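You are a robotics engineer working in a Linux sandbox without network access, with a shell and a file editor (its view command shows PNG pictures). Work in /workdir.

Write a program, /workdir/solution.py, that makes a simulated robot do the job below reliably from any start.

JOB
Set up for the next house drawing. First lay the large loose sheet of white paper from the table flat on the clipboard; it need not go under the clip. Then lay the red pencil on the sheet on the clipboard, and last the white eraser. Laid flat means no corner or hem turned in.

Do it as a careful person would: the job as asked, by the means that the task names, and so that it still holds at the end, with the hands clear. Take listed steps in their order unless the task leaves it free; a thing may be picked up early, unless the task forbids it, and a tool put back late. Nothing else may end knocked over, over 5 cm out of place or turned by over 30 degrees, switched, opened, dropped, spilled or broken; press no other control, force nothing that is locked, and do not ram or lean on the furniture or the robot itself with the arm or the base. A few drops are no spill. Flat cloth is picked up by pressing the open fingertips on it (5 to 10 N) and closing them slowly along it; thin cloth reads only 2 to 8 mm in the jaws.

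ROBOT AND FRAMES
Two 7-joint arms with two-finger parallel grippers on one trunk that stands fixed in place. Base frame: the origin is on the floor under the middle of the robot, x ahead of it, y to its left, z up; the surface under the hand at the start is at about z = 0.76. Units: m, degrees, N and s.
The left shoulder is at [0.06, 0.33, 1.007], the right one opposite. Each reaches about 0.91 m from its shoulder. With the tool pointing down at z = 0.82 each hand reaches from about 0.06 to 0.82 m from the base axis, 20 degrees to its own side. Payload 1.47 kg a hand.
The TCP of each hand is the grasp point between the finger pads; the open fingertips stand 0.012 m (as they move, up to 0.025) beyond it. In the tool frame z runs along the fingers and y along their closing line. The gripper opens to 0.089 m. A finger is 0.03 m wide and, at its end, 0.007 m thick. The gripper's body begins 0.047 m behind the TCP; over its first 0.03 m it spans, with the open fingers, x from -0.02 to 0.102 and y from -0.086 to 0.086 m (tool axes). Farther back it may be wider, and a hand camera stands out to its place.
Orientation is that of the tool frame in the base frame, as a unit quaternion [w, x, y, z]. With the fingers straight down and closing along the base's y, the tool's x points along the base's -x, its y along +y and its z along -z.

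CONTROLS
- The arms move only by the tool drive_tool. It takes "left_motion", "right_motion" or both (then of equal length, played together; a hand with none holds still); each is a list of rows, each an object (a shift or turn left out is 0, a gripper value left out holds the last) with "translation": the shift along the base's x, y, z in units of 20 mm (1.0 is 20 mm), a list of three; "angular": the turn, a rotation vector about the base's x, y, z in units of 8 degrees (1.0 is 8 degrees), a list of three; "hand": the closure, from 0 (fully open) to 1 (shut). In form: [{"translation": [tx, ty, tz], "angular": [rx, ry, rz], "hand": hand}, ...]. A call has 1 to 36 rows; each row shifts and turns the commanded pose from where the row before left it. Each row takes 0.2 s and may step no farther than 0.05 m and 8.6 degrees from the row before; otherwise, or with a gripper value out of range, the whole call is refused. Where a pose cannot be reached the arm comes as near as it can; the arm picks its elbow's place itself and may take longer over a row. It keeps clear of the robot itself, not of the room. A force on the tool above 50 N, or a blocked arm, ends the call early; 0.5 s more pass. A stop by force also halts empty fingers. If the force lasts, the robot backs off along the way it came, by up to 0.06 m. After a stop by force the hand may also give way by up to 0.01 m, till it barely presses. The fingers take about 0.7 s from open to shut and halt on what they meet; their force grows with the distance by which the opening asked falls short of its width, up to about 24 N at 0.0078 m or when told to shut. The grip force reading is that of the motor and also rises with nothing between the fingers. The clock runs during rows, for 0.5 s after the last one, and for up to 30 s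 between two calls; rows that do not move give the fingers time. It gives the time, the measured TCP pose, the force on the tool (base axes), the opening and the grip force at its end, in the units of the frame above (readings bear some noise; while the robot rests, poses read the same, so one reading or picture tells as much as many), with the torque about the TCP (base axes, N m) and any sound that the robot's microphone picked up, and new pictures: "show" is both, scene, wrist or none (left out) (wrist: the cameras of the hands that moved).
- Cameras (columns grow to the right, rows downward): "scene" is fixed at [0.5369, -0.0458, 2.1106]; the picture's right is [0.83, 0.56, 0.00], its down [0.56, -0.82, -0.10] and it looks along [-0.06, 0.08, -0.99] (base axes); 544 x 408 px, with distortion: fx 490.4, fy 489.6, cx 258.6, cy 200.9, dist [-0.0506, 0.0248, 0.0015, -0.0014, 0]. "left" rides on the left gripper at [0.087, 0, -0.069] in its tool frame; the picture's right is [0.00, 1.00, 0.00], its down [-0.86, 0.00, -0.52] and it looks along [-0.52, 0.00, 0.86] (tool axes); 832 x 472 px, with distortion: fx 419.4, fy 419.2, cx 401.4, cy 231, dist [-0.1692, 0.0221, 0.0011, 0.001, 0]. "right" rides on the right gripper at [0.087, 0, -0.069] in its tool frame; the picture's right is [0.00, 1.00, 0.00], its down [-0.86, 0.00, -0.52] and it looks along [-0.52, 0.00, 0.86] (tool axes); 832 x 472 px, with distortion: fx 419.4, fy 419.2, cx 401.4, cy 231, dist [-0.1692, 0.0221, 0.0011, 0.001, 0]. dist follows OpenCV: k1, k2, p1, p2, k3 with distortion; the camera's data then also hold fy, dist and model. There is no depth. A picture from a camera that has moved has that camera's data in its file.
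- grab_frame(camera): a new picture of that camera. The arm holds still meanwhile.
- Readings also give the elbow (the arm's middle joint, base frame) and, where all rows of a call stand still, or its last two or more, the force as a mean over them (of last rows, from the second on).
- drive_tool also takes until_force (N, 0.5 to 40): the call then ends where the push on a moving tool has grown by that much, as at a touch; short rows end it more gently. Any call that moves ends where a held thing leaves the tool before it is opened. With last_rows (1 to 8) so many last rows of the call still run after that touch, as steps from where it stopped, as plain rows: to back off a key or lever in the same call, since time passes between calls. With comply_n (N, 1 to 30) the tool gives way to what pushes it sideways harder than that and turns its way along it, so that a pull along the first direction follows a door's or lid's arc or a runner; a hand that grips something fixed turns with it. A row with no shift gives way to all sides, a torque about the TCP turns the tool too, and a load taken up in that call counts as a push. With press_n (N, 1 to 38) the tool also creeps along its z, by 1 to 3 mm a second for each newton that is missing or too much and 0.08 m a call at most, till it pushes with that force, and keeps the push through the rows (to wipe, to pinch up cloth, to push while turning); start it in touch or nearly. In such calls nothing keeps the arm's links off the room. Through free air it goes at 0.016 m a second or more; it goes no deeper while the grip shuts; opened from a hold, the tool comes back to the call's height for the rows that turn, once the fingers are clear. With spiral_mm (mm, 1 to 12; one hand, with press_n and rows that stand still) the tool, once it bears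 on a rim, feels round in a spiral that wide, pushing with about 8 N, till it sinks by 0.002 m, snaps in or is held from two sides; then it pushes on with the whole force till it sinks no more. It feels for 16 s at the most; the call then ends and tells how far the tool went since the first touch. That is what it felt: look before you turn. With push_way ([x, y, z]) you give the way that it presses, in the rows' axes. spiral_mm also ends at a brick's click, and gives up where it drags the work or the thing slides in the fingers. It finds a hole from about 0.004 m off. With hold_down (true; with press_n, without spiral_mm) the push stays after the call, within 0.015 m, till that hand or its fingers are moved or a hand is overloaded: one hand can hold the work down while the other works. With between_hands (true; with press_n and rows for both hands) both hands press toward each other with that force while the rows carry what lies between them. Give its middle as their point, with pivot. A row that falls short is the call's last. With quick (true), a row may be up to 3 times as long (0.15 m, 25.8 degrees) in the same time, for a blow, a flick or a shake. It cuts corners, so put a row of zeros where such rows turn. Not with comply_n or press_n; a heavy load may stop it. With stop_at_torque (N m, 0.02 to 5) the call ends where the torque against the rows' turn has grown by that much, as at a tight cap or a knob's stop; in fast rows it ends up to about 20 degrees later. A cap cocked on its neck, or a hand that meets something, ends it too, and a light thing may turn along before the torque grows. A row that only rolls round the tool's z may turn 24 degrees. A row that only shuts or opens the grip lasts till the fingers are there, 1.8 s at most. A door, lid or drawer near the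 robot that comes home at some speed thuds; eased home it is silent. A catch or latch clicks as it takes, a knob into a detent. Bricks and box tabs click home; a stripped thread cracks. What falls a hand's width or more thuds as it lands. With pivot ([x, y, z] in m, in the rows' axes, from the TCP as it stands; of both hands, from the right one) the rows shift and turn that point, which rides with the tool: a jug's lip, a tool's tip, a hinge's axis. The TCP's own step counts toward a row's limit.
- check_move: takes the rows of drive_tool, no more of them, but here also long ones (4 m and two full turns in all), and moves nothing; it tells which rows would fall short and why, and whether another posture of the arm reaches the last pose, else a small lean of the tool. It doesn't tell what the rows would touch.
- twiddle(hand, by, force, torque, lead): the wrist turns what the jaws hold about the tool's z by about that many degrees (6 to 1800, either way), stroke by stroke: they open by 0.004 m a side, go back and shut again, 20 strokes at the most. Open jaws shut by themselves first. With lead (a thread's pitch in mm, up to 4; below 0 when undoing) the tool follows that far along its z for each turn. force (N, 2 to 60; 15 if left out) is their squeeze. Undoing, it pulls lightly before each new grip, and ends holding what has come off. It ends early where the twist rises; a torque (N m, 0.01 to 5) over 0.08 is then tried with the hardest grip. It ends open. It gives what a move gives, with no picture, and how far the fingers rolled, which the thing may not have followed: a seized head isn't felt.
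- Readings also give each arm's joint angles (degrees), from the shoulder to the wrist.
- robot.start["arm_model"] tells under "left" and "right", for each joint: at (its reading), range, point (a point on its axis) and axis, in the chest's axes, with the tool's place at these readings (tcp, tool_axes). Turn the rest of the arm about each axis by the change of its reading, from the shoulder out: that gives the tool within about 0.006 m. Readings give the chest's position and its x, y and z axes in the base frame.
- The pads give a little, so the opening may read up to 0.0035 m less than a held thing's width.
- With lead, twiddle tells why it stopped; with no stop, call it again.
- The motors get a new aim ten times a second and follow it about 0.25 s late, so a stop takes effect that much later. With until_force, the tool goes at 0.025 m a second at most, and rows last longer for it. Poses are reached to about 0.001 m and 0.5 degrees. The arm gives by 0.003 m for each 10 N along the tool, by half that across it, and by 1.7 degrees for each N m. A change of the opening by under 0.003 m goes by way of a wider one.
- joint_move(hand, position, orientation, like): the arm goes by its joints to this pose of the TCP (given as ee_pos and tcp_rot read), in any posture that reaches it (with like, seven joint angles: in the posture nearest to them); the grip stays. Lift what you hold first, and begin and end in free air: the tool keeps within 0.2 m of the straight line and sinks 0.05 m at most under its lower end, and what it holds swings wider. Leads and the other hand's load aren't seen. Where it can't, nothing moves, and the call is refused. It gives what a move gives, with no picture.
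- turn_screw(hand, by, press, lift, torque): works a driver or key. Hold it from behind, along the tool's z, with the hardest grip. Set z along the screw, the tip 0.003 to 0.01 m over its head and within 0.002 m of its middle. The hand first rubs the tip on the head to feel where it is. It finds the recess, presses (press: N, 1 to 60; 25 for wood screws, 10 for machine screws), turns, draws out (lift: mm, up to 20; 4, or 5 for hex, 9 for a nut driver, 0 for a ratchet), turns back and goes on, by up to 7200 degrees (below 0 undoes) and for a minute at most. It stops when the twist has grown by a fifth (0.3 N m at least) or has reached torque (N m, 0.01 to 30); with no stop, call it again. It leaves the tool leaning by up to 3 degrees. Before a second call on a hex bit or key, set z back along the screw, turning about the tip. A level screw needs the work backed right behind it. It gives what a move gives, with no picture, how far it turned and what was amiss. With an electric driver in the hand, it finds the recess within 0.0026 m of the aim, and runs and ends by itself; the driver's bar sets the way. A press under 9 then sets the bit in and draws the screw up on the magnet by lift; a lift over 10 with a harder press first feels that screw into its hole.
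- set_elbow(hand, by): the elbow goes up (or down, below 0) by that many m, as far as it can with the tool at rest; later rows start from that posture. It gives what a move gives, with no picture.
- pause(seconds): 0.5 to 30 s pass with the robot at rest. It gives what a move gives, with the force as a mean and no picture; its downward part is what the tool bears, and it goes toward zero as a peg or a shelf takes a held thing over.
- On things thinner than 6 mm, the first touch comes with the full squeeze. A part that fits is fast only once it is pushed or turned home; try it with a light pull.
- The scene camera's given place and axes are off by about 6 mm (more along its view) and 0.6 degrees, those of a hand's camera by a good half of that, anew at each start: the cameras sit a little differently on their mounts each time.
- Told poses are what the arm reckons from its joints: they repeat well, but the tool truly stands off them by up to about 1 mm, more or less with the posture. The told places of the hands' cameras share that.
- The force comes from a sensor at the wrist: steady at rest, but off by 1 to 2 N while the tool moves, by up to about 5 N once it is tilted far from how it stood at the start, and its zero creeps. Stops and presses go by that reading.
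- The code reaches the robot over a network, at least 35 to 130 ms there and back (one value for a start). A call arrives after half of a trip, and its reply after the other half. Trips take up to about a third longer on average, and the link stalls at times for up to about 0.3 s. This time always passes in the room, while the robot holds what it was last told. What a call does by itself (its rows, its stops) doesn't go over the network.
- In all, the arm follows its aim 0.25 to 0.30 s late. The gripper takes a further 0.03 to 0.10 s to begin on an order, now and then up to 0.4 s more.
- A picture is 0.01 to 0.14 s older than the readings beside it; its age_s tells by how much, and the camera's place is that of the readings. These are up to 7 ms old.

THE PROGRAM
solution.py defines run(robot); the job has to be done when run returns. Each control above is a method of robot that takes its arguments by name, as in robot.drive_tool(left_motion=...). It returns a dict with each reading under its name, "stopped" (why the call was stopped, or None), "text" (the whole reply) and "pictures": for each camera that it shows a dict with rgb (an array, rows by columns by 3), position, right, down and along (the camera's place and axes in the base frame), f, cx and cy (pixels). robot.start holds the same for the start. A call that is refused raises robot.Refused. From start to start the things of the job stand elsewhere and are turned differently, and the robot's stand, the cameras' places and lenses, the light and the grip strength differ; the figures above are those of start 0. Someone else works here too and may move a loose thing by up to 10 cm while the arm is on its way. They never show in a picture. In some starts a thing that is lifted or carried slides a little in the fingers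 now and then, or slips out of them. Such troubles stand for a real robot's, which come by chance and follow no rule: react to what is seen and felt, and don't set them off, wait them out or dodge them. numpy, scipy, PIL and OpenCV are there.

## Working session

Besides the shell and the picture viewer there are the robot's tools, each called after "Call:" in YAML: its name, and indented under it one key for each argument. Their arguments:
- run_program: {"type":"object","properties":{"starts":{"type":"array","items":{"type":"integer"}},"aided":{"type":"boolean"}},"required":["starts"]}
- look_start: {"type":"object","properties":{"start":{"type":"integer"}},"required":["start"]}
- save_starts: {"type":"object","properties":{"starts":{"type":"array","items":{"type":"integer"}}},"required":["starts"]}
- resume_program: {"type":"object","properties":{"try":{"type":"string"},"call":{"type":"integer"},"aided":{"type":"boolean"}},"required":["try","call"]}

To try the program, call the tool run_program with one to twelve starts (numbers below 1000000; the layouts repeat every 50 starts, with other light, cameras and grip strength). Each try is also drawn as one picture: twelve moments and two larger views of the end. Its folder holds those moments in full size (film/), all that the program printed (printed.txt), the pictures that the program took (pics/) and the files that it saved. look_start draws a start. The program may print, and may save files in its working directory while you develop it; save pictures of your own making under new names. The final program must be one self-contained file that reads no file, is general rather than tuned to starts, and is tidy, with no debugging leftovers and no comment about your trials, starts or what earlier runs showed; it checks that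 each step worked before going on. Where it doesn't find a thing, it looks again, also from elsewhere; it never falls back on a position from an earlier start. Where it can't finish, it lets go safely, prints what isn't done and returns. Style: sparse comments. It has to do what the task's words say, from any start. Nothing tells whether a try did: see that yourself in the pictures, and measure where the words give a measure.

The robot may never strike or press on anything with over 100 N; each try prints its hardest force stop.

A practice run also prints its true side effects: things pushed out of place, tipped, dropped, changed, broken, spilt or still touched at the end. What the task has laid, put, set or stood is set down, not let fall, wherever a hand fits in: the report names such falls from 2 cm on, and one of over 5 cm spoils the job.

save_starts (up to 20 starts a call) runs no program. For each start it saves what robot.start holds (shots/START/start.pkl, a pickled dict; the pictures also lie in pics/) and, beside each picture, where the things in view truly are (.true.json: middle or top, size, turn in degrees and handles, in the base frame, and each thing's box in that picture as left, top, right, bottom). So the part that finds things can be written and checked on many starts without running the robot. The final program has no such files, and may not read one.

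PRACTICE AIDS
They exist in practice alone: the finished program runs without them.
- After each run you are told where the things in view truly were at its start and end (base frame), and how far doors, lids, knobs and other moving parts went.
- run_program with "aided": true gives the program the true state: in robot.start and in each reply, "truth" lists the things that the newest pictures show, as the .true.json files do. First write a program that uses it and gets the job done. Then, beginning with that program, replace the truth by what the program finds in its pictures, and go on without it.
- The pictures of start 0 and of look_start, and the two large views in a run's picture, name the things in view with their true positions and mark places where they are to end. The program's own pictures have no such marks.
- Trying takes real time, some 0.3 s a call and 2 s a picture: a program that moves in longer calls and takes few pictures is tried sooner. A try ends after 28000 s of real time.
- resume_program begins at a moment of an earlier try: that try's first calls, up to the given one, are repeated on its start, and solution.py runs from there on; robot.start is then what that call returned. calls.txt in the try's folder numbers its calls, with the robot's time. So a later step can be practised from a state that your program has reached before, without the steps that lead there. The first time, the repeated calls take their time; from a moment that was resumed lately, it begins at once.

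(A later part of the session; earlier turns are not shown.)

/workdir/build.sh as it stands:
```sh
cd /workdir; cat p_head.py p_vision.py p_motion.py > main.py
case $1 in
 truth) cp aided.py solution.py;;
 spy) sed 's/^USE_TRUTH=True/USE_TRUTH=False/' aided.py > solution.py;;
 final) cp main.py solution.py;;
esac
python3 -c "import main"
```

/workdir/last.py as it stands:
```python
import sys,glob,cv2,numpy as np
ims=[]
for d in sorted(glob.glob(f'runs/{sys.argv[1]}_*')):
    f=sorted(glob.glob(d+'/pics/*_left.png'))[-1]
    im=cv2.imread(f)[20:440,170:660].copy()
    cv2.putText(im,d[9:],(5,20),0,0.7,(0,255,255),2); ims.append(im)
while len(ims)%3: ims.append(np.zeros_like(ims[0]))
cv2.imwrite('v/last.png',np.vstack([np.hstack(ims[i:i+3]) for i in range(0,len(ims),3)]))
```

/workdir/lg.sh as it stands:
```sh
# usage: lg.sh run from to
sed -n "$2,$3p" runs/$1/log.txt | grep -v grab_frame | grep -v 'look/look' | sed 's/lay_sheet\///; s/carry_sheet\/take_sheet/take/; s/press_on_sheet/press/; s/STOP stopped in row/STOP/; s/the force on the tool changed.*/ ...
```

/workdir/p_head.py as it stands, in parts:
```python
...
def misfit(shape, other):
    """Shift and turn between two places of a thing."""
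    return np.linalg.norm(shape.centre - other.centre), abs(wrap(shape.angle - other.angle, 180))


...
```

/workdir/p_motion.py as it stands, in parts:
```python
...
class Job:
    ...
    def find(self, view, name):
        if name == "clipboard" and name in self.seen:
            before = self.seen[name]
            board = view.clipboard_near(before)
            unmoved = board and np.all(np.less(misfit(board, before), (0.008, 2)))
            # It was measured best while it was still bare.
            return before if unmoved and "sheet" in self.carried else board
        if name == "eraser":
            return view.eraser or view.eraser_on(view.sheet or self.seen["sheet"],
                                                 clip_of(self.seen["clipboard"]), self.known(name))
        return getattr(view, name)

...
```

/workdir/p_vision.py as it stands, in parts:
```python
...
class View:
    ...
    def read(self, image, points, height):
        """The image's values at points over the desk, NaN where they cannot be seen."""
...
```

View /workdir/v/last.png

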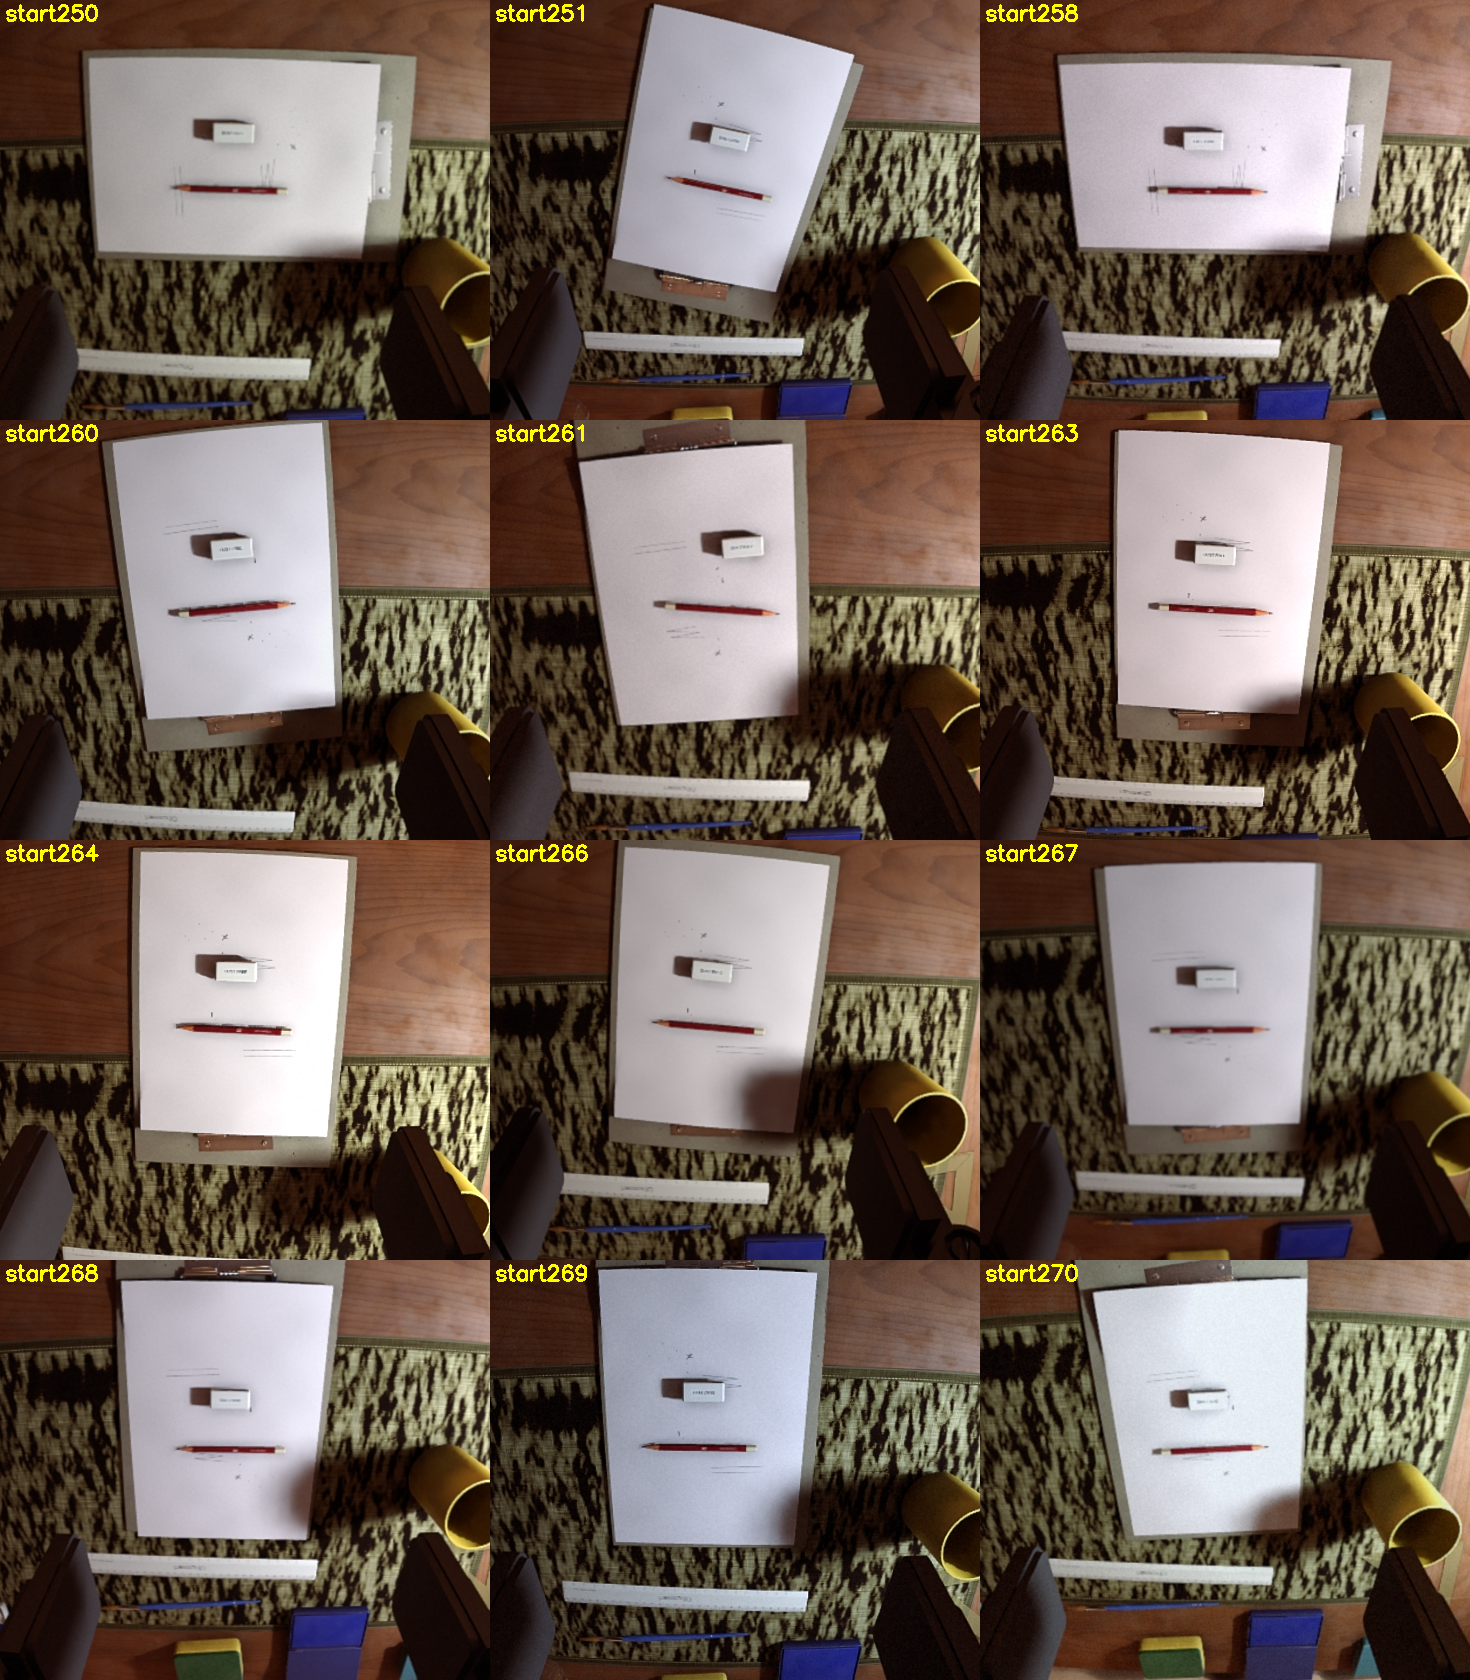

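```bash
cd /workdir && grep -H ">> clipboard" runs/0[3-5]*/log.txt | cut -c1-120 | head -20; echo; sh lg.sh 050_start261 28 62 150; echo; grep -E "\?  (clip|sheet )" runs/050_start251/log.txt; echo; grep -B6 -A3 "SHORT" runs/050_start260/log.txt | cut -c1-170
```

```text
25 54.6 ready_sheet/press/touch r p[0.4765, -0.2365, 0.7901] F[0.1, 0.2, 0.0] g0.0888 ez1.23 j7 -130.5 J[118, -36, -106, 134]   
26 56.5 ready_sheet/press/touch r p[0.478, -0.2369, 0.7734] F[0.1, -0.3, 0.6] g0.0888 ez1.23 j7 -128.8 J[121, -38, -109, 133] STOP 7 (right: force
27 57.5 ready_sheet/press r p[0.4778, -0.2367, 0.7732] F[-0.3, -0.8, 5.1] g0.0888 ez1.23 j7 -128.6 J[121, -38, -110, 133]   
28 59.1 ready_sheet/glide r p[0.4877, -0.2766, 0.773] F[-0.1, 1.2, 4.4] g0.0892 ez1.22 j7 -134.0 J[116, -39, -110, 133]   
      >> sheet [0.49, -0.279, 0.76]  0.76 1.0
29 60.7 ready_sheet/rise l p[0.4828, 0.0804, 0.909] F[-0.1, 0.1, 0.3] g0.0888 ez1.29 j7 -133.6 J[60, 8, -31, 117]   
30 62.7 ready_sheet/watch/hover l p[0.4626, 0.0219, 1.1092] F[0.0, 0.1, 0.0] g0.0888 ez1.26 j7 -152.1 J[52, 23, -29, 63]   
   ?  sheet_is_at True
32 66.3 ready_sheet/glide r p[0.4871, -0.2767, 0.7733] F[-0.3, -0.4, 3.8] g0.0888 ez1.25 j7 -56.4 J[124, -28, -119, 134]   
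      >> sheet [0.484, -0.279, 0.76]  0.76 1.0
33 68.1 ready_sheet/rise r p[0.487, -0.2777, 0.9092] F[-0.2, -0.2, -0.2] g0.0888 ez1.29 j7 -68.1 J[89, -19, -78, 130]   
   ?  clipboard [0.483 0.029] 3.9 s0.95 err [-2. -1.] -0.1
35 73.4 locate/look/hover r p[0.4629, -0.277, 1.1076] F[-0.2, 0.2, -0.4] g0.0888 ez1.25 j7 -144.6 J[114, -36, -78, 88]   
   ?  sheet [ 0.48  -0.277] 4.8 s1.00 err [-4.  2.] 0.4
37 82.2 take/press/reach r p[0.4808, -0.2738, 0.91] F[0.2, -0.5, 0.0] g0.0888 ez1.30 j7 97.5 J[57, -6, -48, 131]   
38 83.0 take/press/reach r p[0.4798, -0.2719, 0.91] F[0.3, -0.2, 0.1] g0.0888 ez1.30 j7 97.8 J[57, -6, -48, 131]   
39 84.4 take/press/reach r p[0.4795, -0.2723, 0.8296] F[0.1, 0.1, 0.1] g0.0888 ez1.29 j7 87.8 J[56, 5, -48, 137]   
40 87.2 take/press/touch r p[0.4797, -0.2721, 0.7898] F[0.2, 0.0, 0.4] g0.0888 ez1.28 j7 79.0 J[55, 14, -46, 138]   
41 89.1 take/press/touch r p[0.4801, -0.272, 0.7731] F[-0.1, -0.4, 1.5] g0.0888 ez1.27 j7 75.9 J[53, 17, -43, 137] STOP 7 (right: force
42 90.1 take/press r p[0.4797, -0.2717, 0.7728] F[-0.2, -0.6, 5.1] g0.0892 ez1.28 j7 75.9 J[53, 17, -43, 137]   
   ?  sheet_is_at True
   ?  edge_offset -0.0040 slope 2.21
45 92.1 take/bow_sheet r p[0.4793, -0.2712, 0.7763] F[-0.3, -0.4, 3.8] g0.0807 ez1.28 j7 76.4 J[53, 16, -43, 137]   
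      >> sheet [0.488, -0.278, 0.76]  0.76 1.0
   ?  edge_offset -0.0040 slope 2.21
47 93.3 take/bow_sheet r p[0.4792, -0.2714, 0.7772] F[-0.6, -0.3, 4.0] g0.0773 ez1.28 j7 77.5 J[54, 16, -44, 138]   
   ?  edge_offset -0.0040 slope 2.21
49 94.8 take/bow_sheet r p[0.4801, -0.2715, 0.7777] F[-0.6, -0.7, 5.8] g0.0752 ez1.28 j7 77.6 J[54, 16, -44, 137]   

   ?  clipboard [ 0.569 -0.004] 166.2 s0.96 err [-6. -2.] 0.2
   ?  sheet [ 0.481 -0.289] 89.1 s0.99 err [1. 1.] -0.2
   ?  clipboard [ 0.569 -0.004] 166.2 s0.96 err [-6. -2.] 0.2
   ?  sheet [ 0.482 -0.307] 166.3 s1.00 err [1. 1.] -0.3
   ?  clipboard [ 0.569 -0.004] 166.2 s0.96 err [-6. -2.] 0.2
   ?  sheet [ 0.543 -0.001] 167.0 s1.00 err [-3. -3.] 0.4
   ?  clipboard [ 0.56  -0.002] 166.2 s0.69 err [-15.   0.] 0.2
   ?  sheet [ 0.543 -0.001] 166.9 s1.00 err [-3. -3.] 0.4
   ?  clipboard [ 0.56  -0.002] 166.2 s0.69 err [-15.   0.] 0.2
   ?  sheet [ 0.542 -0.   ] 166.9 s1.00 err [-4. -2.] 0.5

74 151.9 lay_item/aim/reach l p[0.2067, 0.2229, 0.9018] F[-0.5, 0.3, 0.2] g0.0888 ez1.19 j7 -65.0 J[29, -60, 13, 170]   
75 lay_item/aim/view grab_frame {'camera': 'left'}
   ?  pencil [0.207 0.221] 81.7 s1.00 err [-4. -2.] 1.7
76 153.3 lay_item/pick l p[0.2065, 0.2184, 0.8821] F[0.1, 0.8, 0.0] g0.0336 ez1.20 j7 -63.5 J[30, -58, 15, 172]   
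77 154.2 lay_item/pick/reach l p[0.206, 0.2184, 0.8476] F[-0.4, 0.3, 0.3] g0.0336 ez1.22 j7 -62.6 J[31, -54, 16, 177]   
78 157.2 lay_item/pick/touch l p[0.2066, 0.2181, 0.8035] F[-0.4, 0.6, 0.3] g0.0336 ez1.25 j7 -64.2 J[28, -45, 23, 180]   
79 158.1 lay_item/pick/touch l p[0.2065, 0.2182, 0.8033] F[-0.6, 0.4, -0.1] g0.0336 ez1.25 j7 -64.2 J[28, -45, 23, 181]  SHORT 
80 159.5 lay_item/pick/rise l p[0.2064, 0.2186, 0.8998] F[-0.4, 0.5, -0.1] g0.0336 ez1.19 j7 -66.2 J[27, -61, 16, 170]   
81 160.3 lay_item/lies_on_sheet/locate/look/hover/rise l p[0.2065, 0.2186, 0.9102] F[-0.3, 0.6, 0.0] g0.0336 ez1.19 j7 -66.3 J[26, -61, 16, 168]   
82 163.4 lay_item/lies_on_sheet/locate/look/hover l p[0.2706, 0.2204, 1.1012] F[-0.4, 0.5, -0.1] g0.0888 ez1.29 j7 -150.0 J[45, -28, -19, 119]   
```

```bash
cd /workdir && python3 - <<'E'
s=open('p_motion.py').read()
s=s.replace("np.less(misfit(board, before), (0.008, 2))","np.less(misfit(board, before), (0.016, 3))")
s=s.replace("# It was measured best while it was still bare.","# The bare board gives the better measure.")
open('p_motion.py','w').write(s)
E
sh build.sh final; cp solution.py v/final_3.py; cp p_motion.py v/p_motion_3.py; cp p_vision.py v/p_vision_3.py; cp p_head.py v/p_head_3.py
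python3 - <<'E'
import ast,re
src=open('/workdir/solution.py').read(); t=ast.parse(src)
names=[n.name for n in ast.walk(t) if isinstance(n,(ast.FunctionDef,ast.ClassDef))]
names+=[x.id for n in t.body if isinstance(n,ast.Assign) for tt in n.targets for x in ast.walk(tt) if isinstance(x,ast.Name)]
names+=[a.asname or a.name for n in t.body if isinstance(n,(ast.Import,ast.ImportFrom)) for a in n.names]
print('unused:',[n for n in names if len(re.findall(r'\b'+n+r'\b',src))<2])
print(len(src.splitlines()),max(map(len,src.splitlines())))
print([l.strip() for l in src.splitlines() if '#' in l and '-----' not in l])
print(re.findall(r'open\(|print\(.*|truth',src))
E
sed -n '/    def hover/,/^# ---.*the job/p' solution.py
```

```text
unused: []
1067 105
['ACROSS_POSTURE = [-20, 30, 80, 80, -15, 105, -120]  # lets the left shoulder swing far to the right', 'FINGERTIP = 0.0255  # beyond the TCP, with the fingers nearly shut', 'ARCH_SLACKS = (0.008, 0.0115, 0.015)  # the more slack, the likelier a dent', 'ENTRY_DEPTH, SCOOP_DEPTH = 0.011, 0.017  # pushed in too far, the stiff arch would kink', 'SCOOP_REACH = 0.75  # from the left shoulder; farther out the elbow would lock straight', 'SHEET_TOLERANCES = ((0.008, 2), (0.012, 4), (0.022, 6))  # shift and turn, eased after each nudge', '"eraser": [(0, 0), (0, 90)]}  # shift along the thing and turn against it', '# The bare board gives the better measure.', "# The sheet's end may lie under the clipboard, which must not come along.", '# Bowed close to one of its sides, the paper would dent.', '# It comes down over the last stretch, so that its tail is never pushed back.', 'arm.set_down(level)  # pressing on it would make the sheet creep']
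['print(f"Not laid: {\', \'.join(left_over)} ({trouble})")']
    def hover(self, spot, height=0.44):
        """Aim the camera at a spot from above, well clear of the desk's things."""
        eye = at_height([np.clip(spot[0] - 0.08, 0.22, 0.40),
                         np.clip(spot[1], *((0.0, 0.28) if self.sign > 0 else (-0.46, -0.24)))],
                        height)
        ahead = np.degrees(np.arctan2(spot[0] - eye[0], height)) + 3
        lean = (0.0, np.clip(CAMERA_PITCH - ahead, -10, 25), 0.0)
        rotation = tool_rotation(0, lean)
        place = eye - rotation.apply(CAMERA_IN_TOOL)
        twist = (self.rotation * rotation.inv()).magnitude()
        if np.linalg.norm(place - self.position) > 0.03 or twist > 0.1 or self.gap < FULL_GAP - 0.005:
            self.rise(0.15)
            self.move(place, 0, lean, FULL_GAP)
        if self.joints[0] < -90 or self.joints[3] < 10 or self.joints[6] > 0:
            clear = at_height([0.3, 0.25 * self.sign - 0.07], 0.36)
            self.move(clear)
            self.take_posture(PLAIN_POSTURE, clear, tool_rotation(0))
            self.move(place, 0, lean, FULL_GAP)

    def take_posture(self, joints, position, rotation):
        """The arm swings, so it must be far from anything."""
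        with suppress(self.robot.Refused):
            self.state = self.robot.joint_move(hand=self.side, position=position.tolist(), like=joints,
                                               orientation=np.roll(rotation.as_quat(), 1).tolist())


# ---------------------------------------------------------------- the job
```

Call:
run_program:
  starts: [256,271,272,275,276,277,278,280,282,283,284,286]

```text
start 256: the program ran to its end; ended at 194 s after 102 calls; force stops 0; side effects: none; picture: runs/051_start256/film.png
truly, at the start (base frame, m): scrap paper sheet middle [0.58, -0.34, 0.76], its own corners [[0.473, -0.487, 0.76], [0.683, -0.49, 0.76], [0.687, -0.193, 0.76], [0.477, -0.19, 0.76]], 100% lying open; clipboard top [0.57, 0.004, 0.763], turned 168.0 degrees; two B pencil middle [0.523, 0.31, 0.764], turned -146.0 degrees; eraser middle [0.399, 0.273, 0.766], turned -82.0 degrees; pencil pot middle [0.689, 0.207, 0.81], turned -90.0 degrees; clipboard middle [0.592, -0.004, 0.764], turned 168.0 degrees
truly, at the end (base frame, m): scrap paper sheet middle [0.57, -0.004, 0.764], its own corners [[0.691, -0.14, 0.767], [0.738, 0.065, 0.77], [0.448, 0.131, 0.763], [0.402, -0.074, 0.763]], 100% lying open; clipboard top [0.57, 0.004, 0.763], turned 168.0 degrees; two B pencil middle [0.597, -0.018, 0.767], turned -100.0 degrees; eraser middle [0.543, 0.0, 0.769], turned -102.0 degrees; clipboard middle [0.592, -0.004, 0.764], turned 168.0 degrees; hard pencil middle [0.582, -0.6, 0.764], turned -8.0 degrees; pencil pot middle [0.689, 0.207, 0.81], turned -90.0 degrees
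truly, parts that move: lamp head turns from -25 (shut) to 20 (open) degrees: 0 at the start, 0 to 0 on the way, 0 at the end; wire clip turns from -1 (shut) to 75 (open) degrees: -0.8 at the start, -0.8 to -0.8 on the way, -0.8 at the end; paint box lid turns from 0 (shut) to 172 (open) degrees: 172 at the start, 172 to 172 on the way, 172 at the end; lamp switch turns from -10 (shut) to 10 (open) degrees: 10 at the start, 10 to 10 on the way, 10 at the end; ink pad lid turns from 0 (shut) to 172 (open) degrees: 172 at the start, 172 to 172 on the way, 172 at the end

start 271: the program ran to its end; ended at 228 s after 120 calls; force stops 0; side effects: none; picture: runs/051_start271/film.png
truly, at the start (base frame, m): scrap paper sheet middle [0.431, -0.241, 0.76], its own corners [[0.324, -0.388, 0.76], [0.534, -0.391, 0.76], [0.537, -0.094, 0.76], [0.327, -0.091, 0.76]], 100% lying open; clipboard top [0.386, 0.017, 0.763], turned -169.0 degrees; two B pencil middle [0.325, 0.462, 0.764], turned 168.0 degrees; eraser middle [0.222, 0.305, 0.766], turned 124.0 degrees; pencil pot middle [0.598, 0.307, 0.81], turned -90.0 degrees; clipboard middle [0.41, 0.018, 0.764], turned -169.0 degrees; wire clip middle [0.523, 0.038, 0.765], turned to -0.8 degrees (shut -1.0, open 75.0); lamp switch middle [0.518, 0.607, 0.793], turned to 10.0 degrees (shut -10.0, open 10.0); broad set square middle [0.764, 0.369, 0.761], turned -82.0 degrees; drawing lamp middle [0.55, 0.635, 0.922], turned -90.0 degrees; long ruler middle [0.729, 0.01, 0.761], turned 88.0 degrees; art brush middle [0.791, -0.02, 0.765], turned -87.0 degrees
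truly, at the end (base frame, m): scrap paper sheet middle [0.391, 0.008, 0.764], its own corners [[0.227, 0.087, 0.763], [0.263, -0.12, 0.763], [0.555, -0.07, 0.767], [0.52, 0.137, 0.77]], 100% lying open; clipboard top [0.387, 0.017, 0.763], turned -169.0 degrees; two B pencil middle [0.425, 0.013, 0.767], turned -80.0 degrees; eraser middle [0.364, -0.001, 0.769], turned 99.0 degrees; clipboard middle [0.41, 0.018, 0.764], turned -169.0 degrees; hard pencil middle [0.491, -0.5, 0.764], turned -8.0 degrees; soft pencil middle [0.486, -0.535, 0.764], turned 3.0 degrees; colour pencil middle [0.691, -0.4, 0.764], turned -2.0 degrees; colour pencil middle [0.681, -0.435, 0.764], turned 1.0 degrees
truly, parts that move: wire clip turns from -1 (shut) to 75 (open) degrees: -0.8 at the start, -0.8 to -0.8 on the way, -0.8 at the end; lamp switch turns from -10 (shut) to 10 (open) degrees: 10 at the start, 10 to 10 on the way, 10 at the end; shavings drawer slides from 0 (shut) to 50 (open) mm: 0 at the start, 0 to 0 on the way, 0 at the end; lamp head turns from -25 (shut) to 20 (open) degrees: 0 at the start, 0 to 0 on the way, 0 at the end; paint box lid turns from 0 (shut) to 172 (open) degrees: 172 at the start, 172 to 172 on the way, 172 at the end

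start 272: the program ran to its end; ended at 209 s after 110 calls; force stops 0; side effects: none; picture: runs/051_start272/film.png
truly, at the start (base frame, m): scrap paper sheet middle [0.43, -0.29, 0.76], its own corners [[0.323, -0.437, 0.76], [0.533, -0.44, 0.76], [0.537, -0.143, 0.76], [0.327, -0.14, 0.76]], 100% lying open; clipboard top [0.466, 0.013, 0.763], turned -4.0 degrees; two B pencil middle [0.425, 0.186, 0.764], turned -175.0 degrees; eraser middle [0.23, 0.27, 0.766], turned 176.0 degrees; clipboard middle [0.443, 0.018, 0.764], turned -4.0 degrees; wire clip middle [0.329, 0.027, 0.765], turned to -0.8 degrees (shut -1.0, open 75.0); pencil pot middle [0.657, 0.31, 0.81], turned -90.0 degrees; lamp head middle [0.55, 0.564, 1.061], turned to 0.0 degrees (shut -25.0, open 20.0)
truly, at the end (base frame, m): scrap paper sheet middle [0.46, 0.017, 0.764], its own corners [[0.32, 0.133, 0.769], [0.304, -0.076, 0.77], [0.6, -0.099, 0.763], [0.616, 0.11, 0.763]], 100% lying open; clipboard top [0.466, 0.013, 0.763], turned -4.0 degrees; two B pencil middle [0.492, 0.017, 0.767], turned -94.0 degrees; eraser middle [0.431, 0.021, 0.769], turned 86.0 degrees; clipboard middle [0.443, 0.018, 0.764], turned -4.0 degrees; hard pencil middle [0.55, -0.497, 0.764], turned -8.0 degrees; soft pencil middle [0.545, -0.532, 0.764], turned 3.0 degrees
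truly, parts that move: wire clip turns from -1 (shut) to 75 (open) degrees: -0.8 at the start, -0.8 to -0.8 on the way, -0.8 at the end; lamp head turns from -25 (shut) to 20 (open) degrees: 0 at the start, 0 to 0 on the way, 0 at the end; lamp switch turns from -10 (shut) to 10 (open) degrees: 10 at the start, 10 to 10 on the way, 10 at the end

start 275: the program ran to its end; ended at 245 s after 129 calls; force stops 0; side effects: none; picture: runs/051_start275/film.png
truly, at the start (base frame, m): scrap paper sheet middle [0.43, -0.289, 0.76], its own corners [[0.323, -0.436, 0.76], [0.533, -0.439, 0.76], [0.538, -0.142, 0.76], [0.328, -0.139, 0.76]], 100% lying open; clipboard top [0.543, 0.037, 0.763], turned 97.0 degrees; two B pencil middle [0.474, 0.273, 0.764], turned 42.0 degrees; eraser middle [0.365, 0.003, 0.766], turned -8.0 degrees; pencil pot middle [0.657, 0.283, 0.81], turned -90.0 degrees; clipboard middle [0.542, 0.013, 0.764], turned 97.0 degrees; wire clip middle [0.555, -0.101, 0.766], turned to -0.8 degrees (shut -1.0, open 75.0); lamp switch middle [0.518, 0.557, 0.793], turned to 10.0 degrees (shut -10.0, open 10.0); drawing lamp middle [0.55, 0.585, 0.922], turned -90.0 degrees; broad set square middle [0.823, 0.345, 0.761], turned -82.0 degrees
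truly, at the end (base frame, m): scrap paper sheet middle [0.539, 0.037, 0.764], its own corners [[0.45, -0.122, 0.768], [0.659, -0.099, 0.769], [0.627, 0.196, 0.763], [0.418, 0.173, 0.763]], 100% lying open; clipboard top [0.543, 0.036, 0.763], turned 97.0 degrees; two B pencil middle [0.564, 0.047, 0.767], turned 96.0 degrees; eraser middle [0.505, 0.036, 0.769], turned 96.0 degrees; clipboard middle [0.542, 0.013, 0.764], turned 97.0 degrees; hard pencil middle [0.55, -0.524, 0.764], turned -8.0 degrees; wire clip middle [0.555, -0.101, 0.765], turned to -0.8 degrees (shut -1.0, open 75.0); soft pencil middle [0.545, -0.559, 0.764], turned 3.0 degrees; pencil pot middle [0.657, 0.283, 0.81], turned -90.0 degrees
truly, parts that move: wire clip turns from -1 (shut) to 75 (open) degrees: -0.8 at the start, -0.8 to -0.8 on the way, -0.8 at the end; lamp switch turns from -10 (shut) to 10 (open) degrees: 10 at the start, 10 to 10 on the way, 10 at the end; lamp head turns from -25 (shut) to 20 (open) degrees: 0 at the start, 0 to 0 on the way, 0 at the end; ink pad lid turns from 0 (shut) to 172 (open) degrees: 172 at the start, 172 to 172 on the way, 172 at the end; shavings drawer slides from 0 (shut) to 50 (open) mm: 0 at the start, 0 to 0 on the way, 0 at the end

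start 276: the program ran to its end; ended at 249 s after 134 calls; force stops 0; side effects: none; picture: runs/051_start276/film.png
truly, at the start (base frame, m): scrap paper sheet middle [0.433, -0.288, 0.76], its own corners [[0.33, -0.439, 0.76], [0.54, -0.435, 0.76], [0.536, -0.138, 0.76], [0.326, -0.142, 0.76]], 100% lying open; clipboard top [0.538, 0.038, 0.763], turned 82.0 degrees; two B pencil middle [0.273, 0.348, 0.764], turned -69.0 degrees; eraser middle [0.347, 0.207, 0.766], turned 131.0 degrees; wire clip middle [0.514, -0.097, 0.766], turned to -0.8 degrees (shut -1.0, open 75.0); clipboard middle [0.531, 0.016, 0.764], turned 82.0 degrees; lamp head middle [0.55, 0.564, 1.061], turned to 0.0 degrees (shut -25.0, open 20.0); pencil pot middle [0.657, 0.289, 0.81], turned -90.0 degrees; lamp switch middle [0.518, 0.557, 0.793], turned to 10.0 degrees (shut -10.0, open 10.0)
truly, at the end (base frame, m): scrap paper sheet middle [0.538, 0.037, 0.764], its own corners [[0.413, -0.094, 0.769], [0.62, -0.124, 0.769], [0.663, 0.17, 0.763], [0.455, 0.199, 0.763]], 100% lying open; clipboard top [0.538, 0.038, 0.763], turned 82.0 degrees; two B pencil middle [0.566, 0.036, 0.767], turned -98.0 degrees; eraser middle [0.504, 0.043, 0.769], turned 83.0 degrees; clipboard middle [0.531, 0.016, 0.764], turned 82.0 degrees; wire clip middle [0.513, -0.098, 0.765], turned to -0.8 degrees (shut -1.0, open 75.0); hard pencil middle [0.55, -0.518, 0.764], turned -8.0 degrees; soft pencil middle [0.545, -0.553, 0.764], turned 3.0 degrees; pencil pot middle [0.657, 0.289, 0.81], turned -90.0 degrees
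truly, parts that move: wire clip turns from -1 (shut) to 75 (open) degrees: -0.8 at the start, -0.8 to -0.8 on the way, -0.8 at the end; lamp head turns from -25 (shut) to 20 (open) degrees: 0 at the start, 0 to 0 on the way, 0 at the end; lamp switch turns from -10 (shut) to 10 (open) degrees: 10 at the start, 10 to 10 on the way, 10 at the end; shavings drawer slides from 0 (shut) to 50 (open) mm: 0 at the start, 0 to 0 on the way, 0 at the end; ink pad lid turns from 0 (shut) to 172 (open) degrees: 172 at the start, 172 to 172 on the way, 172 at the end

start 277: the program ran to its end; ended at 226 s after 127 calls; force stops 0; side effects: none; picture: runs/051_start277/film.png
truly, at the start (base frame, m): scrap paper sheet middle [0.43, -0.29, 0.76], its own corners [[0.323, -0.437, 0.76], [0.533, -0.44, 0.76], [0.537, -0.143, 0.76], [0.327, -0.14, 0.76]], 100% lying open; clipboard top [0.523, 0.075, 0.763], turned -1.0 degrees; two B pencil middle [0.362, 0.39, 0.764], turned 6.0 degrees; eraser middle [0.273, -0.077, 0.766], turned -46.0 degrees; pencil pot middle [0.577, 0.257, 0.81], turned -90.0 degrees; wire clip middle [0.385, 0.082, 0.765], turned to -0.8 degrees (shut -1.0, open 75.0); clipboard middle [0.5, 0.079, 0.764], turned -1.0 degrees; lamp head middle [0.55, 0.564, 1.061], turned to 0.0 degrees (shut -25.0, open 20.0); long ruler middle [0.708, -0.04, 0.761], turned 88.0 degrees; art brush middle [0.77, -0.07, 0.765], turned -87.0 degrees
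truly, at the end (base frame, m): scrap paper sheet middle [0.52, 0.075, 0.764], its own corners [[0.667, -0.033, 0.763], [0.671, 0.177, 0.763], [0.374, 0.182, 0.769], [0.37, -0.028, 0.769]], 100% lying open; clipboard top [0.523, 0.075, 0.763], turned -1.0 degrees; two B pencil middle [0.549, 0.077, 0.767], turned 89.0 degrees; eraser middle [0.491, 0.075, 0.769], turned -91.0 degrees; clipboard middle [0.5, 0.079, 0.764], turned -1.0 degrees; pencil pot middle [0.577, 0.257, 0.81], turned -90.0 degrees; long ruler middle [0.708, -0.04, 0.761], turned 88.0 degrees
truly, parts that move: wire clip turns from -1 (shut) to 75 (open) degrees: -0.8 at the start, -0.8 to -0.8 on the way, -0.8 at the end; lamp head turns from -25 (shut) to 20 (open) degrees: 0 at the start, 0 to 0 on the way, 0 at the end; lamp switch turns from -10 (shut) to 10 (open) degrees: 10 at the start, 10 to 10 on the way, 10 at the end; ink pad lid turns from 0 (shut) to 172 (open) degrees: 172 at the start, 172 to 172 on the way, 172 at the end; tin lid turns from 0 (shut) to 110 (open) degrees: -0 at the start, -0 to -0 on the way, -0 at the end

start 278: the program ran to its end; ended at 222 s after 120 calls; force stops 0; side effects: none; picture: runs/051_start278/film.png
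truly, at the start (base frame, m): scrap paper sheet middle [0.43, -0.29, 0.76], its own corners [[0.323, -0.437, 0.76], [0.533, -0.44, 0.76], [0.537, -0.143, 0.76], [0.327, -0.14, 0.76]], 100% lying open; clipboard top [0.387, 0.02, 0.763], turned -179.0 degrees; two B pencil middle [0.303, 0.275, 0.764], turned -103.0 degrees; eraser middle [0.235, 0.33, 0.766], turned -116.0 degrees; clipboard middle [0.41, 0.017, 0.764], turned -179.0 degrees; lamp head middle [0.55, 0.564, 1.061], turned to 0.0 degrees (shut -25.0, open 20.0); pencil pot middle [0.602, 0.257, 0.81], turned -90.0 degrees; wire clip middle [0.525, 0.018, 0.765], turned to -0.8 degrees (shut -1.0, open 75.0); lamp switch middle [0.518, 0.557, 0.793], turned to 10.0 degrees (shut -10.0, open 10.0)
truly, at the end (base frame, m): scrap paper sheet middle [0.387, 0.016, 0.764], its own corners [[0.239, 0.121, 0.763], [0.239, -0.089, 0.763], [0.536, -0.089, 0.768], [0.535, 0.121, 0.769]], 100% lying open; clipboard top [0.387, 0.02, 0.763], turned -179.0 degrees; two B pencil middle [0.424, 0.0, 0.767], turned -90.0 degrees; eraser middle [0.362, 0.002, 0.769], turned -90.0 degrees; clipboard middle [0.41, 0.017, 0.764], turned -179.0 degrees; hard pencil middle [0.495, -0.55, 0.764], turned -8.0 degrees; soft pencil middle [0.49, -0.585, 0.764], turned 3.0 degrees; colour pencil middle [0.695, -0.45, 0.764], turned -2.0 degrees; colour pencil middle [0.685, -0.485, 0.764], turned 1.0 degrees; pencil pot middle [0.602, 0.257, 0.81], turned -90.0 degrees
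truly, parts that move: lamp head turns from -25 (shut) to 20 (open) degrees: 0 at the start, 0 to 0 on the way, 0 at the end; wire clip turns from -1 (shut) to 75 (open) degrees: -0.8 at the start, -0.8 to -0.8 on the way, -0.8 at the end; lamp switch turns from -10 (shut) to 10 (open) degrees: 10 at the start, 10 to 10 on the way, 10 at the end; shavings drawer slides from 0 (shut) to 50 (open) mm: 0 at the start, 0 to 0 on the way, 0 at the end

start 280: the program ran to its end; ended at 213 s after 124 calls; force stops 0; side effects: none; picture: runs/051_start280/film.png
truly, at the start (base frame, m): scrap paper sheet middle [0.43, -0.29, 0.76], its own corners [[0.323, -0.437, 0.76], [0.533, -0.44, 0.76], [0.537, -0.143, 0.76], [0.327, -0.14, 0.76]], 100% lying open; clipboard top [0.475, 0.012, 0.763], turned -90.0 degrees; two B pencil middle [0.259, 0.24, 0.764], turned 162.0 degrees; eraser middle [0.201, -0.041, 0.766], turned -89.0 degrees; wire clip middle [0.48, 0.15, 0.765], turned to -0.8 degrees (shut -1.0, open 75.0); pencil pot middle [0.606, 0.257, 0.81], turned -90.0 degrees; clipboard middle [0.479, 0.035, 0.764], turned -90.0 degrees; lamp head middle [0.55, 0.564, 1.061], turned to 0.0 degrees (shut -25.0, open 20.0); lamp switch middle [0.518, 0.557, 0.793], turned to 10.0 degrees (shut -10.0, open 10.0)
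truly, at the end (base frame, m): scrap paper sheet middle [0.48, 0.018, 0.764], its own corners [[0.372, -0.128, 0.763], [0.582, -0.132, 0.763], [0.588, 0.165, 0.768], [0.378, 0.169, 0.77]], 100% lying open; clipboard top [0.475, 0.012, 0.763], turned -90.0 degrees; two B pencil middle [0.509, 0.022, 0.767], turned -91.0 degrees; eraser middle [0.449, 0.022, 0.769], turned -91.0 degrees; clipboard middle [0.479, 0.035, 0.764], turned -90.0 degrees; hard pencil middle [0.499, -0.55, 0.764], turned -8.0 degrees; soft pencil middle [0.494, -0.585, 0.764], turned 3.0 degrees; pencil pot middle [0.606, 0.257, 0.81], turned -90.0 degrees; long ruler middle [0.737, -0.04, 0.761], turned 88.0 degrees; colour pencil middle [0.699, -0.45, 0.764], turned -2.0 degrees
truly, parts that move: wire clip turns from -1 (shut) to 75 (open) degrees: -0.8 at the start, -0.8 to -0.8 on the way, -0.8 at the end; lamp head turns from -25 (shut) to 20 (open) degrees: 0 at the start, 0 to 0 on the way, 0 at the end; lamp switch turns from -10 (shut) to 10 (open) degrees: 10 at the start, 10 to 10 on the way, 10 at the end; shavings drawer slides from 0 (shut) to 50 (open) mm: 0 at the start, 0 to 0 on the way, 0 at the end; ink pad lid turns from 0 (shut) to 172 (open) degrees: 172 at the start, 172 to 172 on the way, 172 at the end

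start 282: the program ran to its end; ended at 277 s after 162 calls; force stops 0; side effects: none; picture: runs/051_start282/film.png
truly, at the start (base frame, m): scrap paper sheet middle [0.43, -0.34, 0.76], its own corners [[0.323, -0.487, 0.76], [0.533, -0.49, 0.76], [0.537, -0.193, 0.76], [0.327, -0.19, 0.76]], 100% lying open; clipboard top [0.486, -0.058, 0.763], turned -91.0 degrees; two B pencil middle [0.368, 0.328, 0.764], turned -1.0 degrees; eraser middle [0.235, 0.228, 0.766], turned 33.0 degrees; wire clip middle [0.493, 0.079, 0.765], turned to -0.8 degrees (shut -1.0, open 75.0); pencil pot middle [0.616, 0.207, 0.81], turned -90.0 degrees; clipboard middle [0.49, -0.035, 0.764], turned -91.0 degrees; lamp switch middle [0.518, 0.507, 0.793], turned to 10.0 degrees (shut -10.0, open 10.0); drawing lamp middle [0.55, 0.535, 0.922], turned -90.0 degrees
truly, at the end (base frame, m): scrap paper sheet middle [0.488, -0.059, 0.764], its own corners [[0.38, -0.205, 0.763], [0.59, -0.209, 0.763], [0.597, 0.087, 0.769], [0.387, 0.092, 0.769]], 100% lying open; clipboard top [0.486, -0.058, 0.763], turned -91.0 degrees; two B pencil middle [0.511, -0.055, 0.767], turned 89.0 degrees; eraser middle [0.452, -0.058, 0.769], turned 89.0 degrees; clipboard middle [0.49, -0.035, 0.764], turned -91.0 degrees; hard pencil middle [0.509, -0.6, 0.764], turned -8.0 degrees; pencil pot middle [0.616, 0.207, 0.81], turned -90.0 degrees; soft pencil middle [0.504, -0.635, 0.764], turned 3.0 degrees
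truly, parts that move: wire clip turns from -1 (shut) to 75 (open) degrees: -0.8 at the start, -0.8 to -0.8 on the way, -0.8 at the end; lamp switch turns from -10 (shut) to 10 (open) degrees: 10 at the start, 10 to 10 on the way, 10 at the end; lamp head turns from -25 (shut) to 20 (open) degrees: 0 at the start, 0 to 0 on the way, 0 at the end; ink pad lid turns from 0 (shut) to 172 (open) degrees: 172 at the start, 172 to 172 on the way, 172 at the end; shavings drawer slides from 0 (shut) to 50 (open) mm: 0 at the start, 0 to 0 on the way, 0 at the end

start 283: the program ran to its end; ended at 227 s after 124 calls; force stops 0; side effects: none; picture: runs/051_start283/film.png
truly, at the start (base frame, m): scrap paper sheet middle [0.43, -0.24, 0.76], its own corners [[0.323, -0.387, 0.76], [0.533, -0.39, 0.76], [0.537, -0.093, 0.76], [0.327, -0.09, 0.76]], 100% lying open; clipboard top [0.463, 0.062, 0.763], turned -11.0 degrees; two B pencil middle [0.348, 0.328, 0.764], turned -35.0 degrees; eraser middle [0.208, -0.008, 0.766], turned -65.0 degrees; pencil pot middle [0.553, 0.307, 0.81], turned -90.0 degrees; clipboard middle [0.441, 0.07, 0.764], turned -11.0 degrees; wire clip middle [0.329, 0.094, 0.765], turned to -0.8 degrees (shut -1.0, open 75.0); long ruler middle [0.684, 0.01, 0.761], turned 88.0 degrees; colour pencil middle [0.646, -0.4, 0.764], turned -2.0 degrees; art brush middle [0.746, -0.02, 0.765], turned -87.0 degrees; broad set square middle [0.719, 0.369, 0.761], turned -82.0 degrees; colour pencil middle [0.636, -0.435, 0.764], turned 1.0 degrees; hard pencil middle [0.446, -0.5, 0.764], turned -8.0 degrees; ink pad middle [0.788, 0.19, 0.767], turned -90.0 degrees
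truly, at the end (base frame, m): scrap paper sheet middle [0.46, 0.062, 0.764], its own corners [[0.585, -0.07, 0.763], [0.626, 0.136, 0.763], [0.336, 0.195, 0.769], [0.294, -0.011, 0.769]], 100% lying open; clipboard top [0.463, 0.062, 0.763], turned -11.0 degrees; two B pencil middle [0.483, 0.062, 0.767], turned 79.0 degrees; eraser middle [0.425, 0.07, 0.769], turned -101.0 degrees; clipboard middle [0.441, 0.07, 0.764], turned -11.0 degrees; hard pencil middle [0.446, -0.5, 0.764], turned -8.0 degrees; soft pencil middle [0.441, -0.535, 0.764], turned 3.0 degrees; colour pencil middle [0.646, -0.4, 0.764], turned -2.0 degrees; colour pencil middle [0.636, -0.435, 0.764], turned 1.0 degrees; pencil pot middle [0.553, 0.307, 0.81], turned -90.0 degrees; long ruler middle [0.684, 0.01, 0.761], turned 88.0 degrees
truly, parts that move: wire clip turns from -1 (shut) to 75 (open) degrees: -0.8 at the start, -0.8 to -0.8 on the way, -0.8 at the end; shavings drawer slides from 0 (shut) to 50 (open) mm: 0 at the start, 0 to 0 on the way, 0 at the end; lamp head turns from -25 (shut) to 20 (open) degrees: 0 at the start, 0 to 0 on the way, 0 at the end; paint box lid turns from 0 (shut) to 172 (open) degrees: 172 at the start, 172 to 172 on the way, 172 at the end; lamp switch turns from -10 (shut) to 10 (open) degrees: 10 at the start, 10 to 10 on the way, 10 at the end; tin lid turns from 0 (shut) to 110 (open) degrees: -0 at the start, -0 to -0 on the way, -0 at the end; ink pad lid turns from 0 (shut) to 172 (open) degrees: 172 at the start, 172 to 172 on the way, 172 at the end

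start 284: the program ran to its end; ended at 253 s after 142 calls; force stops 0; side effects: none; picture: runs/051_start284/film.png
truly, at the start (base frame, m): scrap paper sheet middle [0.43, -0.239, 0.76], its own corners [[0.323, -0.387, 0.76], [0.533, -0.389, 0.76], [0.536, -0.092, 0.76], [0.326, -0.09, 0.76]], 100% lying open; clipboard top [0.354, 0.038, 0.763], turned -92.0 degrees; two B pencil middle [0.395, 0.403, 0.764], turned -116.0 degrees; eraser middle [0.202, 0.106, 0.766], turned 69.0 degrees; pencil pot middle [0.562, 0.307, 0.81], turned -90.0 degrees; lamp head middle [0.55, 0.614, 1.061], turned to 0.0 degrees (shut -25.0, open 20.0); lamp switch middle [0.518, 0.607, 0.793], turned to 10.0 degrees (shut -10.0, open 10.0); broad set square middle [0.728, 0.369, 0.761], turned -82.0 degrees; wire clip middle [0.365, 0.175, 0.765], turned to -0.8 degrees (shut -1.0, open 75.0); clipboard middle [0.359, 0.061, 0.764], turned -92.0 degrees; drawing lamp middle [0.55, 0.635, 0.922], turned -90.0 degrees; ink pad middle [0.797, 0.19, 0.767], turned -90.0 degrees; tin lid middle [0.862, 0.4, 0.784], turned to -0.0 degrees (shut 0.0, open 110.0); long ruler middle [0.693, 0.01, 0.761], turned 88.0 degrees; hinged tin middle [0.865, 0.4, 0.771], turned -90.0 degrees; notebook middle [0.785, 0.605, 0.766], turned -86.0 degrees
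truly, at the end (base frame, m): scrap paper sheet middle [0.358, 0.039, 0.764], its own corners [[0.244, -0.102, 0.763], [0.454, -0.115, 0.763], [0.471, 0.181, 0.768], [0.262, 0.194, 0.769]], 100% lying open; clipboard top [0.354, 0.038, 0.763], turned -92.0 degrees; two B pencil middle [0.39, 0.032, 0.767], turned -93.0 degrees; eraser middle [0.329, 0.036, 0.769], turned 86.0 degrees; clipboard middle [0.359, 0.061, 0.764], turned -92.0 degrees; hard pencil middle [0.455, -0.5, 0.764], turned -8.0 degrees; soft pencil middle [0.45, -0.535, 0.764], turned 3.0 degrees; colour pencil middle [0.655, -0.4, 0.764], turned -2.0 degrees; colour pencil middle [0.645, -0.435, 0.764], turned 1.0 degrees
truly, parts that move: lamp head turns from -25 (shut) to 20 (open) degrees: 0 at the start, 0 to 0 on the way, 0 at the end; lamp switch turns from -10 (shut) to 10 (open) degrees: 10 at the start, 10 to 10 on the way, 10 at the end; wire clip turns from -1 (shut) to 75 (open) degrees: -0.8 at the start, -0.8 to -0.8 on the way, -0.8 at the end; tin lid turns from 0 (shut) to 110 (open) degrees: -0 at the start, -0 to -0 on the way, -0 at the end; shavings drawer slides from 0 (shut) to 50 (open) mm: 0 at the start, 0 to 0 on the way, 0 at the end; paint box lid turns from 0 (shut) to 172 (open) degrees: 172 at the start, 172 to 172 on the way, 172 at the end

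start 286: the program ran to its end; ended at 240 s after 134 calls; force stops 0; side effects: none; picture: runs/051_start286/film.png
truly, at the start (base frame, m): scrap paper sheet middle [0.43, -0.24, 0.76], its own corners [[0.323, -0.387, 0.76], [0.533, -0.39, 0.76], [0.537, -0.093, 0.76], [0.327, -0.09, 0.76]], 100% lying open; clipboard top [0.468, 0.074, 0.763], turned -179.0 degrees; two B pencil middle [0.287, 0.324, 0.764], turned 98.0 degrees; eraser middle [0.323, 0.448, 0.766], turned -130.0 degrees; clipboard middle [0.491, 0.071, 0.764], turned -179.0 degrees; wire clip middle [0.606, 0.072, 0.765], turned to -0.8 degrees (shut -1.0, open 75.0); lamp head middle [0.55, 0.614, 1.061], turned to 0.0 degrees (shut -25.0, open 20.0); pencil pot middle [0.657, 0.358, 0.81], turned -90.0 degrees
truly, at the end (base frame, m): scrap paper sheet middle [0.475, 0.07, 0.764], its own corners [[0.328, 0.176, 0.763], [0.326, -0.034, 0.763], [0.623, -0.036, 0.768], [0.625, 0.174, 0.77]], 100% lying open; clipboard top [0.468, 0.074, 0.763], turned -179.0 degrees; two B pencil middle [0.506, 0.069, 0.767], turned 90.0 degrees; eraser middle [0.445, 0.069, 0.769], turned -91.0 degrees; clipboard middle [0.491, 0.071, 0.764], turned -179.0 degrees; hard pencil middle [0.55, -0.449, 0.764], turned -8.0 degrees; soft pencil middle [0.545, -0.484, 0.764], turned 3.0 degrees
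truly, parts that move: wire clip turns from -1 (shut) to 75 (open) degrees: -0.8 at the start, -0.8 to -0.8 on the way, -0.8 at the end; lamp head turns from -25 (shut) to 20 (open) degrees: 0 at the start, 0 to 0 on the way, 0 at the end; shavings drawer slides from 0 (shut) to 50 (open) mm: 0 at the start, 0 to 0 on the way, 0 at the end; lamp switch turns from -10 (shut) to 10 (open) degrees: 10 at the start, 10 to 10 on the way, 10 at the end
```

```bash
cd /workdir; cmp solution.py v/final_3.py && echo "solution.py = final_3"; for d in runs/051_*; do echo "$d: $(cat $d/printed.txt | head -2)"; done; python3 last.py 051
```

```text
solution.py = final_3
runs/051_start256: 
runs/051_start271: 
runs/051_start272: 
runs/051_start275: 
runs/051_start276: 
runs/051_start277: 
runs/051_start278: 
runs/051_start280: 
runs/051_start282: 
runs/051_start283: 
runs/051_start284: 
runs/051_start286: 
```

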